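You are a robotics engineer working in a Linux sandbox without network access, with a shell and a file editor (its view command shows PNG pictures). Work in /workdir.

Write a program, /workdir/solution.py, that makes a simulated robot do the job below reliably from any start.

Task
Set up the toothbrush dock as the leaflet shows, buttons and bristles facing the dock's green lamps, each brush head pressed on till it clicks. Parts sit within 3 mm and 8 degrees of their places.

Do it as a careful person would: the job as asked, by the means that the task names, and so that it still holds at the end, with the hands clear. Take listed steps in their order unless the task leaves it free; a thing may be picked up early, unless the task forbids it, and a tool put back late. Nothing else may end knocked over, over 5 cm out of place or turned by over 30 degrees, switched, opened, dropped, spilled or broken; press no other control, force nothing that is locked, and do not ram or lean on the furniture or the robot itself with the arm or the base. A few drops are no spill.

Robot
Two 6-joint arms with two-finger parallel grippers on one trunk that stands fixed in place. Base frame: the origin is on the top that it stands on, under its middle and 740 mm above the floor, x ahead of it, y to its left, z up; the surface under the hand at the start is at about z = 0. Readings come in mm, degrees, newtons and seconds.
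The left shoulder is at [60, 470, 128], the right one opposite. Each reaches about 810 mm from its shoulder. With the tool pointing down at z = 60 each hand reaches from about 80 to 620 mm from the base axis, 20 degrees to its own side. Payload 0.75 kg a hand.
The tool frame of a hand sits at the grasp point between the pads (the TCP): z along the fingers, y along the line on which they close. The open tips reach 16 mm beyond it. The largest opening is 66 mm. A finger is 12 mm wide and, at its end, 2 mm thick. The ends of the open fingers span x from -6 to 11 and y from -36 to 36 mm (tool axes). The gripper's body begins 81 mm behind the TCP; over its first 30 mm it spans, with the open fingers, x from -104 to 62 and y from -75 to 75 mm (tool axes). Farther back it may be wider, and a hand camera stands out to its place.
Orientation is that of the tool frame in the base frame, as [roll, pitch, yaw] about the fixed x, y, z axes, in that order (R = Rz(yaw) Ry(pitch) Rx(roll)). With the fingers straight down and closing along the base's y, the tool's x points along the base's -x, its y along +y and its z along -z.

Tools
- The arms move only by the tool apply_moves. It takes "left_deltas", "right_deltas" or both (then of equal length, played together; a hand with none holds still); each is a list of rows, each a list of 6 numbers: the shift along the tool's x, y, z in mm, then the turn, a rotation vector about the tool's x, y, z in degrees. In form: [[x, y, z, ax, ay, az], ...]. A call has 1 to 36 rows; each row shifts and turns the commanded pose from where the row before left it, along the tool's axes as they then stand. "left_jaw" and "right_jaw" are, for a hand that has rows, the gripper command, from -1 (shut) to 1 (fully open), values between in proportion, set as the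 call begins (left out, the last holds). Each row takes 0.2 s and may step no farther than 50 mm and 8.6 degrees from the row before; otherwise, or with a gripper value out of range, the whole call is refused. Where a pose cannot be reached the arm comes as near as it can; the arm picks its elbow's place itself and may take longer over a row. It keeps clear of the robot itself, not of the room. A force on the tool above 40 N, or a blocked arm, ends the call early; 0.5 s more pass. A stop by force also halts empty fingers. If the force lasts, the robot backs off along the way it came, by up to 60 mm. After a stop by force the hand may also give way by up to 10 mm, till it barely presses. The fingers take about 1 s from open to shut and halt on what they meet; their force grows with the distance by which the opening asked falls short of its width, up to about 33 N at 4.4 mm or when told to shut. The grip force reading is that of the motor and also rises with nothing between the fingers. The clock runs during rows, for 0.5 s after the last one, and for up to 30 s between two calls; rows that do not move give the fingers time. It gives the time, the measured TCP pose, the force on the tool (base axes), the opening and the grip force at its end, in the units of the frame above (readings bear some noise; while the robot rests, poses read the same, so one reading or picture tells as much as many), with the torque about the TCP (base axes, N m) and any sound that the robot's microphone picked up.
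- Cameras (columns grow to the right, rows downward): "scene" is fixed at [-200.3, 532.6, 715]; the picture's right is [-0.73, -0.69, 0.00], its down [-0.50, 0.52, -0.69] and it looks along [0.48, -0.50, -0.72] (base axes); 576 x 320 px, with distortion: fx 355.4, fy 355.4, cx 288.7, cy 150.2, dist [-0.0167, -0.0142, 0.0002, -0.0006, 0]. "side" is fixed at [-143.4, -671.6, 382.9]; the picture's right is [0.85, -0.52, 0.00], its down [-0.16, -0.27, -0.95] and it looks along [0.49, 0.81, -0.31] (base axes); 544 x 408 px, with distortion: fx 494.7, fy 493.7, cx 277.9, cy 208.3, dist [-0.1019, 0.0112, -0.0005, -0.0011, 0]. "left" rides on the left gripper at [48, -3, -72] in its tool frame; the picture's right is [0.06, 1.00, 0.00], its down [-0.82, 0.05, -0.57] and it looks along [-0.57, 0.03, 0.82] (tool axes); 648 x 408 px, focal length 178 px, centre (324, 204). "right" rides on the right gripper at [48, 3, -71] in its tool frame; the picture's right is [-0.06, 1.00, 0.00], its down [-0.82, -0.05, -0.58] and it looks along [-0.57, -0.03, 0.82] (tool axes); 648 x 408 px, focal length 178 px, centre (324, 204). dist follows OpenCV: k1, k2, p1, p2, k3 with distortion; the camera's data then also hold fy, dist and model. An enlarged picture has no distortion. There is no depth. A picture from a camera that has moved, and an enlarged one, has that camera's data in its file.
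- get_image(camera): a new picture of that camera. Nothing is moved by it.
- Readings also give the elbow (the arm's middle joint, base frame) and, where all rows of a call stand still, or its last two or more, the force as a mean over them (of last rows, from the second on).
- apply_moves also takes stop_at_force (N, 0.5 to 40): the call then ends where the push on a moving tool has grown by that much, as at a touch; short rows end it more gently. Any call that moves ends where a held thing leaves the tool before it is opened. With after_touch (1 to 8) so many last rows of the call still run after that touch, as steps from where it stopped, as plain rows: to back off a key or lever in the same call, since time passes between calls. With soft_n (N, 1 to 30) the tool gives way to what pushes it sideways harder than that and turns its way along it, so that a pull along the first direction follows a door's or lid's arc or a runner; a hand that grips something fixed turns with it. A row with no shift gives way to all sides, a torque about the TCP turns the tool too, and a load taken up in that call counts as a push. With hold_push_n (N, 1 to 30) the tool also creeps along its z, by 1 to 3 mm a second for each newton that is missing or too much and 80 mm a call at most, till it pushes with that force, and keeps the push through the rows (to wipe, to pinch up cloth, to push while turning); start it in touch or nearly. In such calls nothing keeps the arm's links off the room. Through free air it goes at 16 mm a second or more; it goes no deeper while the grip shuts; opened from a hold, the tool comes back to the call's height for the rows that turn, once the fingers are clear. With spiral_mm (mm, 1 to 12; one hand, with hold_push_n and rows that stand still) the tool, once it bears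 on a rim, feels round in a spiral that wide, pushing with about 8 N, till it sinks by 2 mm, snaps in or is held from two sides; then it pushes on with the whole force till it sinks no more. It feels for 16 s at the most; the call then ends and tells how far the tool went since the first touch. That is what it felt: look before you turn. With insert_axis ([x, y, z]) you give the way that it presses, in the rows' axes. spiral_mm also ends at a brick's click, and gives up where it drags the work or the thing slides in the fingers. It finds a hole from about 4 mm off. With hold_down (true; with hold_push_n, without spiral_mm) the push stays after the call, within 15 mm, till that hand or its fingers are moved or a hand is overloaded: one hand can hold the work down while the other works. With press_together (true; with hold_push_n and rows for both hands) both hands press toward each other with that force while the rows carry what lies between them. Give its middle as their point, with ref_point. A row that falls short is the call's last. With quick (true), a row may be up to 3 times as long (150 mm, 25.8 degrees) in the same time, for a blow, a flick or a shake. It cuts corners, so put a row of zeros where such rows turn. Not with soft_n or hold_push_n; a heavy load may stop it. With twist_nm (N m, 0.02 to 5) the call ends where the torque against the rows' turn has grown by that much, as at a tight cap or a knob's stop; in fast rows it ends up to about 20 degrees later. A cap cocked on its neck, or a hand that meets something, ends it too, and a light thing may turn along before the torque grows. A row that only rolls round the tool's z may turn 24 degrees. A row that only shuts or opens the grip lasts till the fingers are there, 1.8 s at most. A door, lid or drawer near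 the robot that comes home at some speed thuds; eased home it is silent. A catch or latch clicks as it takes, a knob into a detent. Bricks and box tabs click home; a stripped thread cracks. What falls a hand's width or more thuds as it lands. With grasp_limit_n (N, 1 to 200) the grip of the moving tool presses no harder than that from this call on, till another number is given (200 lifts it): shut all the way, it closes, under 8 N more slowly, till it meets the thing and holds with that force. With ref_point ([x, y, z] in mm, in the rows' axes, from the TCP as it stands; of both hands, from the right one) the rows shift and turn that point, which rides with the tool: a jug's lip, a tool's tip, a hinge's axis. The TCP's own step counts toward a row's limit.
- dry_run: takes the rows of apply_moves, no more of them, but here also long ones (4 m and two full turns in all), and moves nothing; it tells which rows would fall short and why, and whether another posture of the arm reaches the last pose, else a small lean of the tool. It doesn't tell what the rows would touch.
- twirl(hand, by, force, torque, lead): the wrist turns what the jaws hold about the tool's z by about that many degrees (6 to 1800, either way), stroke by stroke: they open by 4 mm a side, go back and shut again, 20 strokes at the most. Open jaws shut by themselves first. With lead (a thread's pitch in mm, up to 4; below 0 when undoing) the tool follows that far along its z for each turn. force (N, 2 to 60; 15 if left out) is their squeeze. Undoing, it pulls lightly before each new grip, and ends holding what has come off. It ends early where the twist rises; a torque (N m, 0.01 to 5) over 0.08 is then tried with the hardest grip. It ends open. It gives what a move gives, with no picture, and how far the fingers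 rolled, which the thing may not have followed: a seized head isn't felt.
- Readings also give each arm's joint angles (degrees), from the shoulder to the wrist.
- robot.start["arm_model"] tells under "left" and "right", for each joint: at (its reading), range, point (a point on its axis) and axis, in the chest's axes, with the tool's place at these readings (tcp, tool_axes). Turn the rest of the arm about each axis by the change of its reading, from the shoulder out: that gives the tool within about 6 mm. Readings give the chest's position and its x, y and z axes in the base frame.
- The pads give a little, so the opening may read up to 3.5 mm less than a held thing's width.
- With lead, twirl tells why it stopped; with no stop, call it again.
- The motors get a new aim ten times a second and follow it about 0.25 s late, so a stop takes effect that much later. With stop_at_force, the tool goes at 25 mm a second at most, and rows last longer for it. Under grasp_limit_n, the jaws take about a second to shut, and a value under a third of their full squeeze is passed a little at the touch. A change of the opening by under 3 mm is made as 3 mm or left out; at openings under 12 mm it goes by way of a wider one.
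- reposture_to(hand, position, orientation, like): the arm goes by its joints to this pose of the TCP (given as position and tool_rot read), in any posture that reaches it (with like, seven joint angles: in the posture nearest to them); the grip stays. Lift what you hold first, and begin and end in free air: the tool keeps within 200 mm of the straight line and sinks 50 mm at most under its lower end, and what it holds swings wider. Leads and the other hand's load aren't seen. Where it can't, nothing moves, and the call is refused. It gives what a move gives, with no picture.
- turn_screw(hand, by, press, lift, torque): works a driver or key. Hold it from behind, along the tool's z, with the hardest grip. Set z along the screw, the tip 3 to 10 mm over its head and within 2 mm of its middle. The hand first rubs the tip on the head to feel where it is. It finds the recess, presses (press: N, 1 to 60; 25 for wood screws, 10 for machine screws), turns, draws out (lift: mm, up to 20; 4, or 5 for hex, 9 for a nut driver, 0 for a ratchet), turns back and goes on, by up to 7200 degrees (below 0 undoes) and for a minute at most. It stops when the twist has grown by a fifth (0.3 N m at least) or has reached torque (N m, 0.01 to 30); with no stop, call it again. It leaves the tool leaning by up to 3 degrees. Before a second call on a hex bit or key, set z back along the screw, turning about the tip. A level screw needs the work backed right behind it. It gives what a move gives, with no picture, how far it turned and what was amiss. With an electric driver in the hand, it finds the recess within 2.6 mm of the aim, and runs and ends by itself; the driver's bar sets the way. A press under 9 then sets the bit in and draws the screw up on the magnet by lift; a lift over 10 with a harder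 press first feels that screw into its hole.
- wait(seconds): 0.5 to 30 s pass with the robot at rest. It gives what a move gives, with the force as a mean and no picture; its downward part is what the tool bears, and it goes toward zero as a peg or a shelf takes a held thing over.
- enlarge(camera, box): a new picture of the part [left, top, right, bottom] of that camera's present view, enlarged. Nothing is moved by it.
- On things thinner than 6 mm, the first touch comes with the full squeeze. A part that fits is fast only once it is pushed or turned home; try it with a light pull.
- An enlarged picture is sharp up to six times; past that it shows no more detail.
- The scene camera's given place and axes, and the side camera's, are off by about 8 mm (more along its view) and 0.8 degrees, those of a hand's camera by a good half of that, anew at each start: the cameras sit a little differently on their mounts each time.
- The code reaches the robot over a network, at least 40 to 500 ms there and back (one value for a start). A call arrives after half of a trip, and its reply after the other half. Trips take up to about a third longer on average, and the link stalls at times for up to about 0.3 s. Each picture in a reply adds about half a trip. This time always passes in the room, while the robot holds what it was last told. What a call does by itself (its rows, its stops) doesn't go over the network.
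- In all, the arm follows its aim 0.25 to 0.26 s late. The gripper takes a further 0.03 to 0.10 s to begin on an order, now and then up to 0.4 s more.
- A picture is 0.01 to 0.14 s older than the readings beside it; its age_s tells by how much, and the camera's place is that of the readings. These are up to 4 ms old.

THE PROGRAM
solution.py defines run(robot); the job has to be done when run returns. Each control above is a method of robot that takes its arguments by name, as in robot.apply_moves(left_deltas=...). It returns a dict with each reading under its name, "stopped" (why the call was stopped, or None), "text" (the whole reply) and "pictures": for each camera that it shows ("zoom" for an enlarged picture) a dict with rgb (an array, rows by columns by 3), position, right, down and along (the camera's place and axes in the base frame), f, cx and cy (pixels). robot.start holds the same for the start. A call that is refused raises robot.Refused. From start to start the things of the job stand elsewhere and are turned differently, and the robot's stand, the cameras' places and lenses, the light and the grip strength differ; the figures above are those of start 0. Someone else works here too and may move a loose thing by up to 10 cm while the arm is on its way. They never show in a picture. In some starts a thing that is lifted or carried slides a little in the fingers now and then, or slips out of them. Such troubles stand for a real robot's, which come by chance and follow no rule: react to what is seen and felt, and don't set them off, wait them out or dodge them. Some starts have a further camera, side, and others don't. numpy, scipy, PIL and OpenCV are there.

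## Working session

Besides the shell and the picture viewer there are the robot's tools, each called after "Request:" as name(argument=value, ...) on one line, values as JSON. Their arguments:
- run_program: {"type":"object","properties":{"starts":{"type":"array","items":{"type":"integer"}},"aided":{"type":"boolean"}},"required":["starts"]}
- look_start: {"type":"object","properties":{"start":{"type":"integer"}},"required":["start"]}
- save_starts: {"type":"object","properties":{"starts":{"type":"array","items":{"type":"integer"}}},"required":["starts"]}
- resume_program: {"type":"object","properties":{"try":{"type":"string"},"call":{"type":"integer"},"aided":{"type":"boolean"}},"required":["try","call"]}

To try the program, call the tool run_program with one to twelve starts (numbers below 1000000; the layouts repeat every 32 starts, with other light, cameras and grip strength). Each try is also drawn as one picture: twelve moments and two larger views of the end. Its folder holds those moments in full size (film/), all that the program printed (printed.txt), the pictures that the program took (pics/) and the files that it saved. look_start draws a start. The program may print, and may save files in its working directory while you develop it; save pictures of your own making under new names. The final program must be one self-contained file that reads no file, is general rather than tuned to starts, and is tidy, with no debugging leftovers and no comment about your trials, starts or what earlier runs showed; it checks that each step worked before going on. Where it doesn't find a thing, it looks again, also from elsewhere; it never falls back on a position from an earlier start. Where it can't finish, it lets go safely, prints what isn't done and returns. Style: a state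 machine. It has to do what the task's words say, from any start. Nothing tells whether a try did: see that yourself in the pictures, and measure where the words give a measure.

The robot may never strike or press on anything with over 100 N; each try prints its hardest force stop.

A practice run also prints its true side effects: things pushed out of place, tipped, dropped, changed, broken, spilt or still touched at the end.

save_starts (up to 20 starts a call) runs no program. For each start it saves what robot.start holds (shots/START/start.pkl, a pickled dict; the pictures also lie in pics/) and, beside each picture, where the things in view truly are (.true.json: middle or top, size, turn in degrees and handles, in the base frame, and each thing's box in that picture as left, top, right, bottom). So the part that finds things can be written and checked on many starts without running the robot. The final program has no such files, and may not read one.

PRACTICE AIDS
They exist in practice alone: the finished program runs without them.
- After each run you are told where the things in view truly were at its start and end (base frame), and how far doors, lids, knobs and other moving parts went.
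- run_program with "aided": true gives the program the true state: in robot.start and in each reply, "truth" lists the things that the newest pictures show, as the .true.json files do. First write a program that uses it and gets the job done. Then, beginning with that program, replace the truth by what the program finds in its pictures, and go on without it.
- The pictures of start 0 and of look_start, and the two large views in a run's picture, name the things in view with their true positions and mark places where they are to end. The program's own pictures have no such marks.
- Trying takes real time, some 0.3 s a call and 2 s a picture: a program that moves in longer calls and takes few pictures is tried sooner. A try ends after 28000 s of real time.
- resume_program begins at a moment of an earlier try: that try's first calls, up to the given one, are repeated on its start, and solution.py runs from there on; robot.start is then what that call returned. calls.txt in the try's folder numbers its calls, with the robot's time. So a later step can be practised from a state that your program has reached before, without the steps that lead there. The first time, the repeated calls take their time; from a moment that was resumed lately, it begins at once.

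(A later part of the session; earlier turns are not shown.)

```bash
cd /workdir && cmp solution.py dev/final_v4.py && echo same && python -m py_compile solution.py && wc -l solution.py && grep -nE "open\(|pickle|imread|imwrite|truth|\.json" solution.py | head; ls runs | tail -26; echo; ls runs/063_start1059; echo; cat runs/063_start1059/printed.txt | tail -30
```

```text
same
2503 solution.py
061_start273
061_start281
062_start1044
062_start1045
062_start1046
062_start1047
062_start1048
062_start1049
062_start1050
062_start1051
062_start1052
062_start1053
062_start1054
062_start1055
063_start1056
063_start1057
063_start1058
063_start1059
063_start1060
063_start1061
063_start1062
063_start1063
063_start1064
063_start1065
063_start1066
063_start1067

calls.txt
film
film.png
pics
printed.txt
solution.py

Not in place: green ring, yellow ring, orange ring, brush head 1, brush head 2, brush head 3
```

View /workdir/runs/063_start1059/film.png

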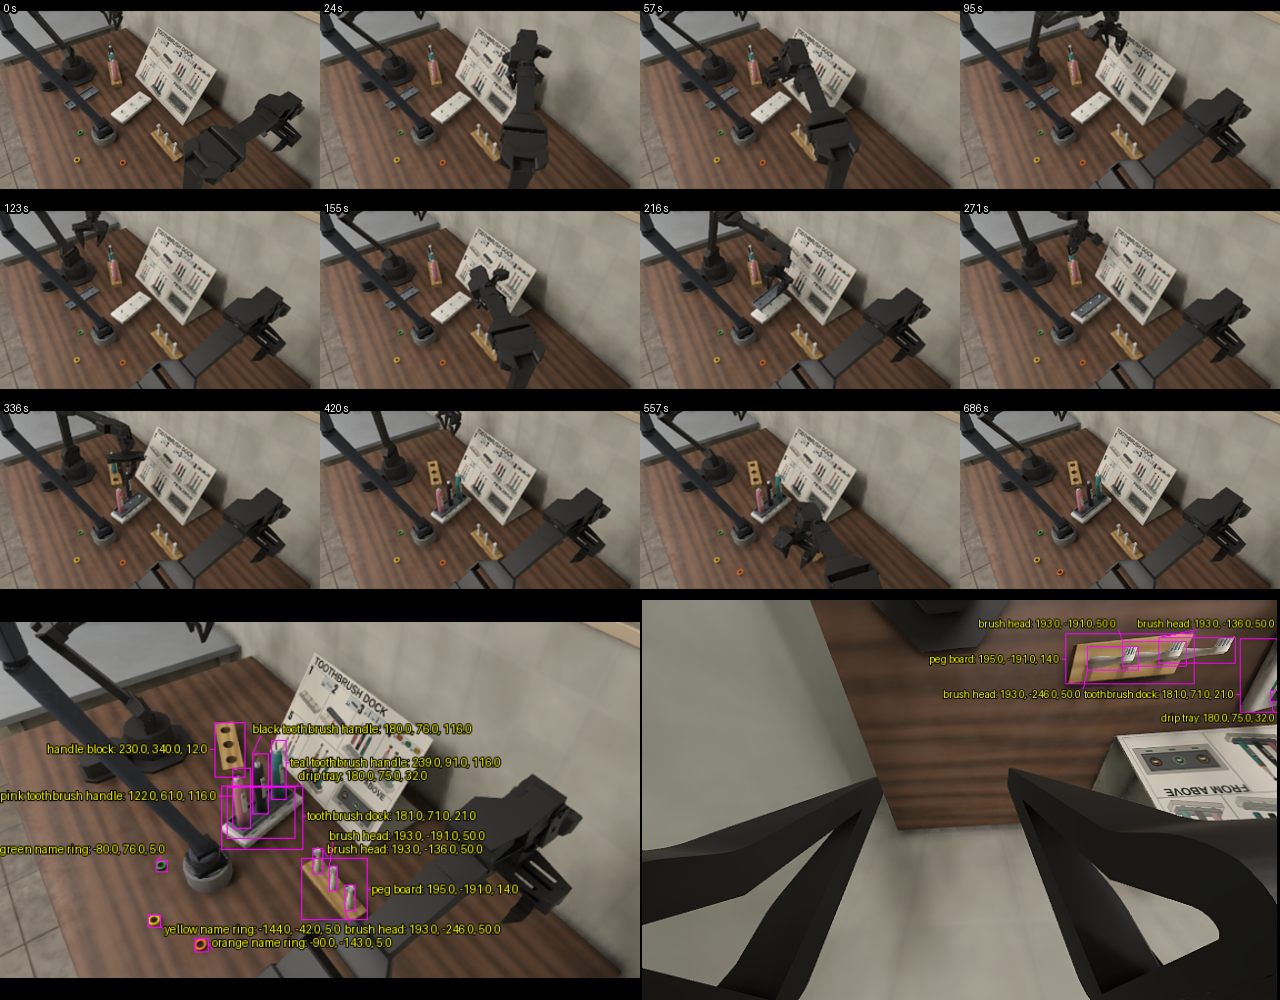

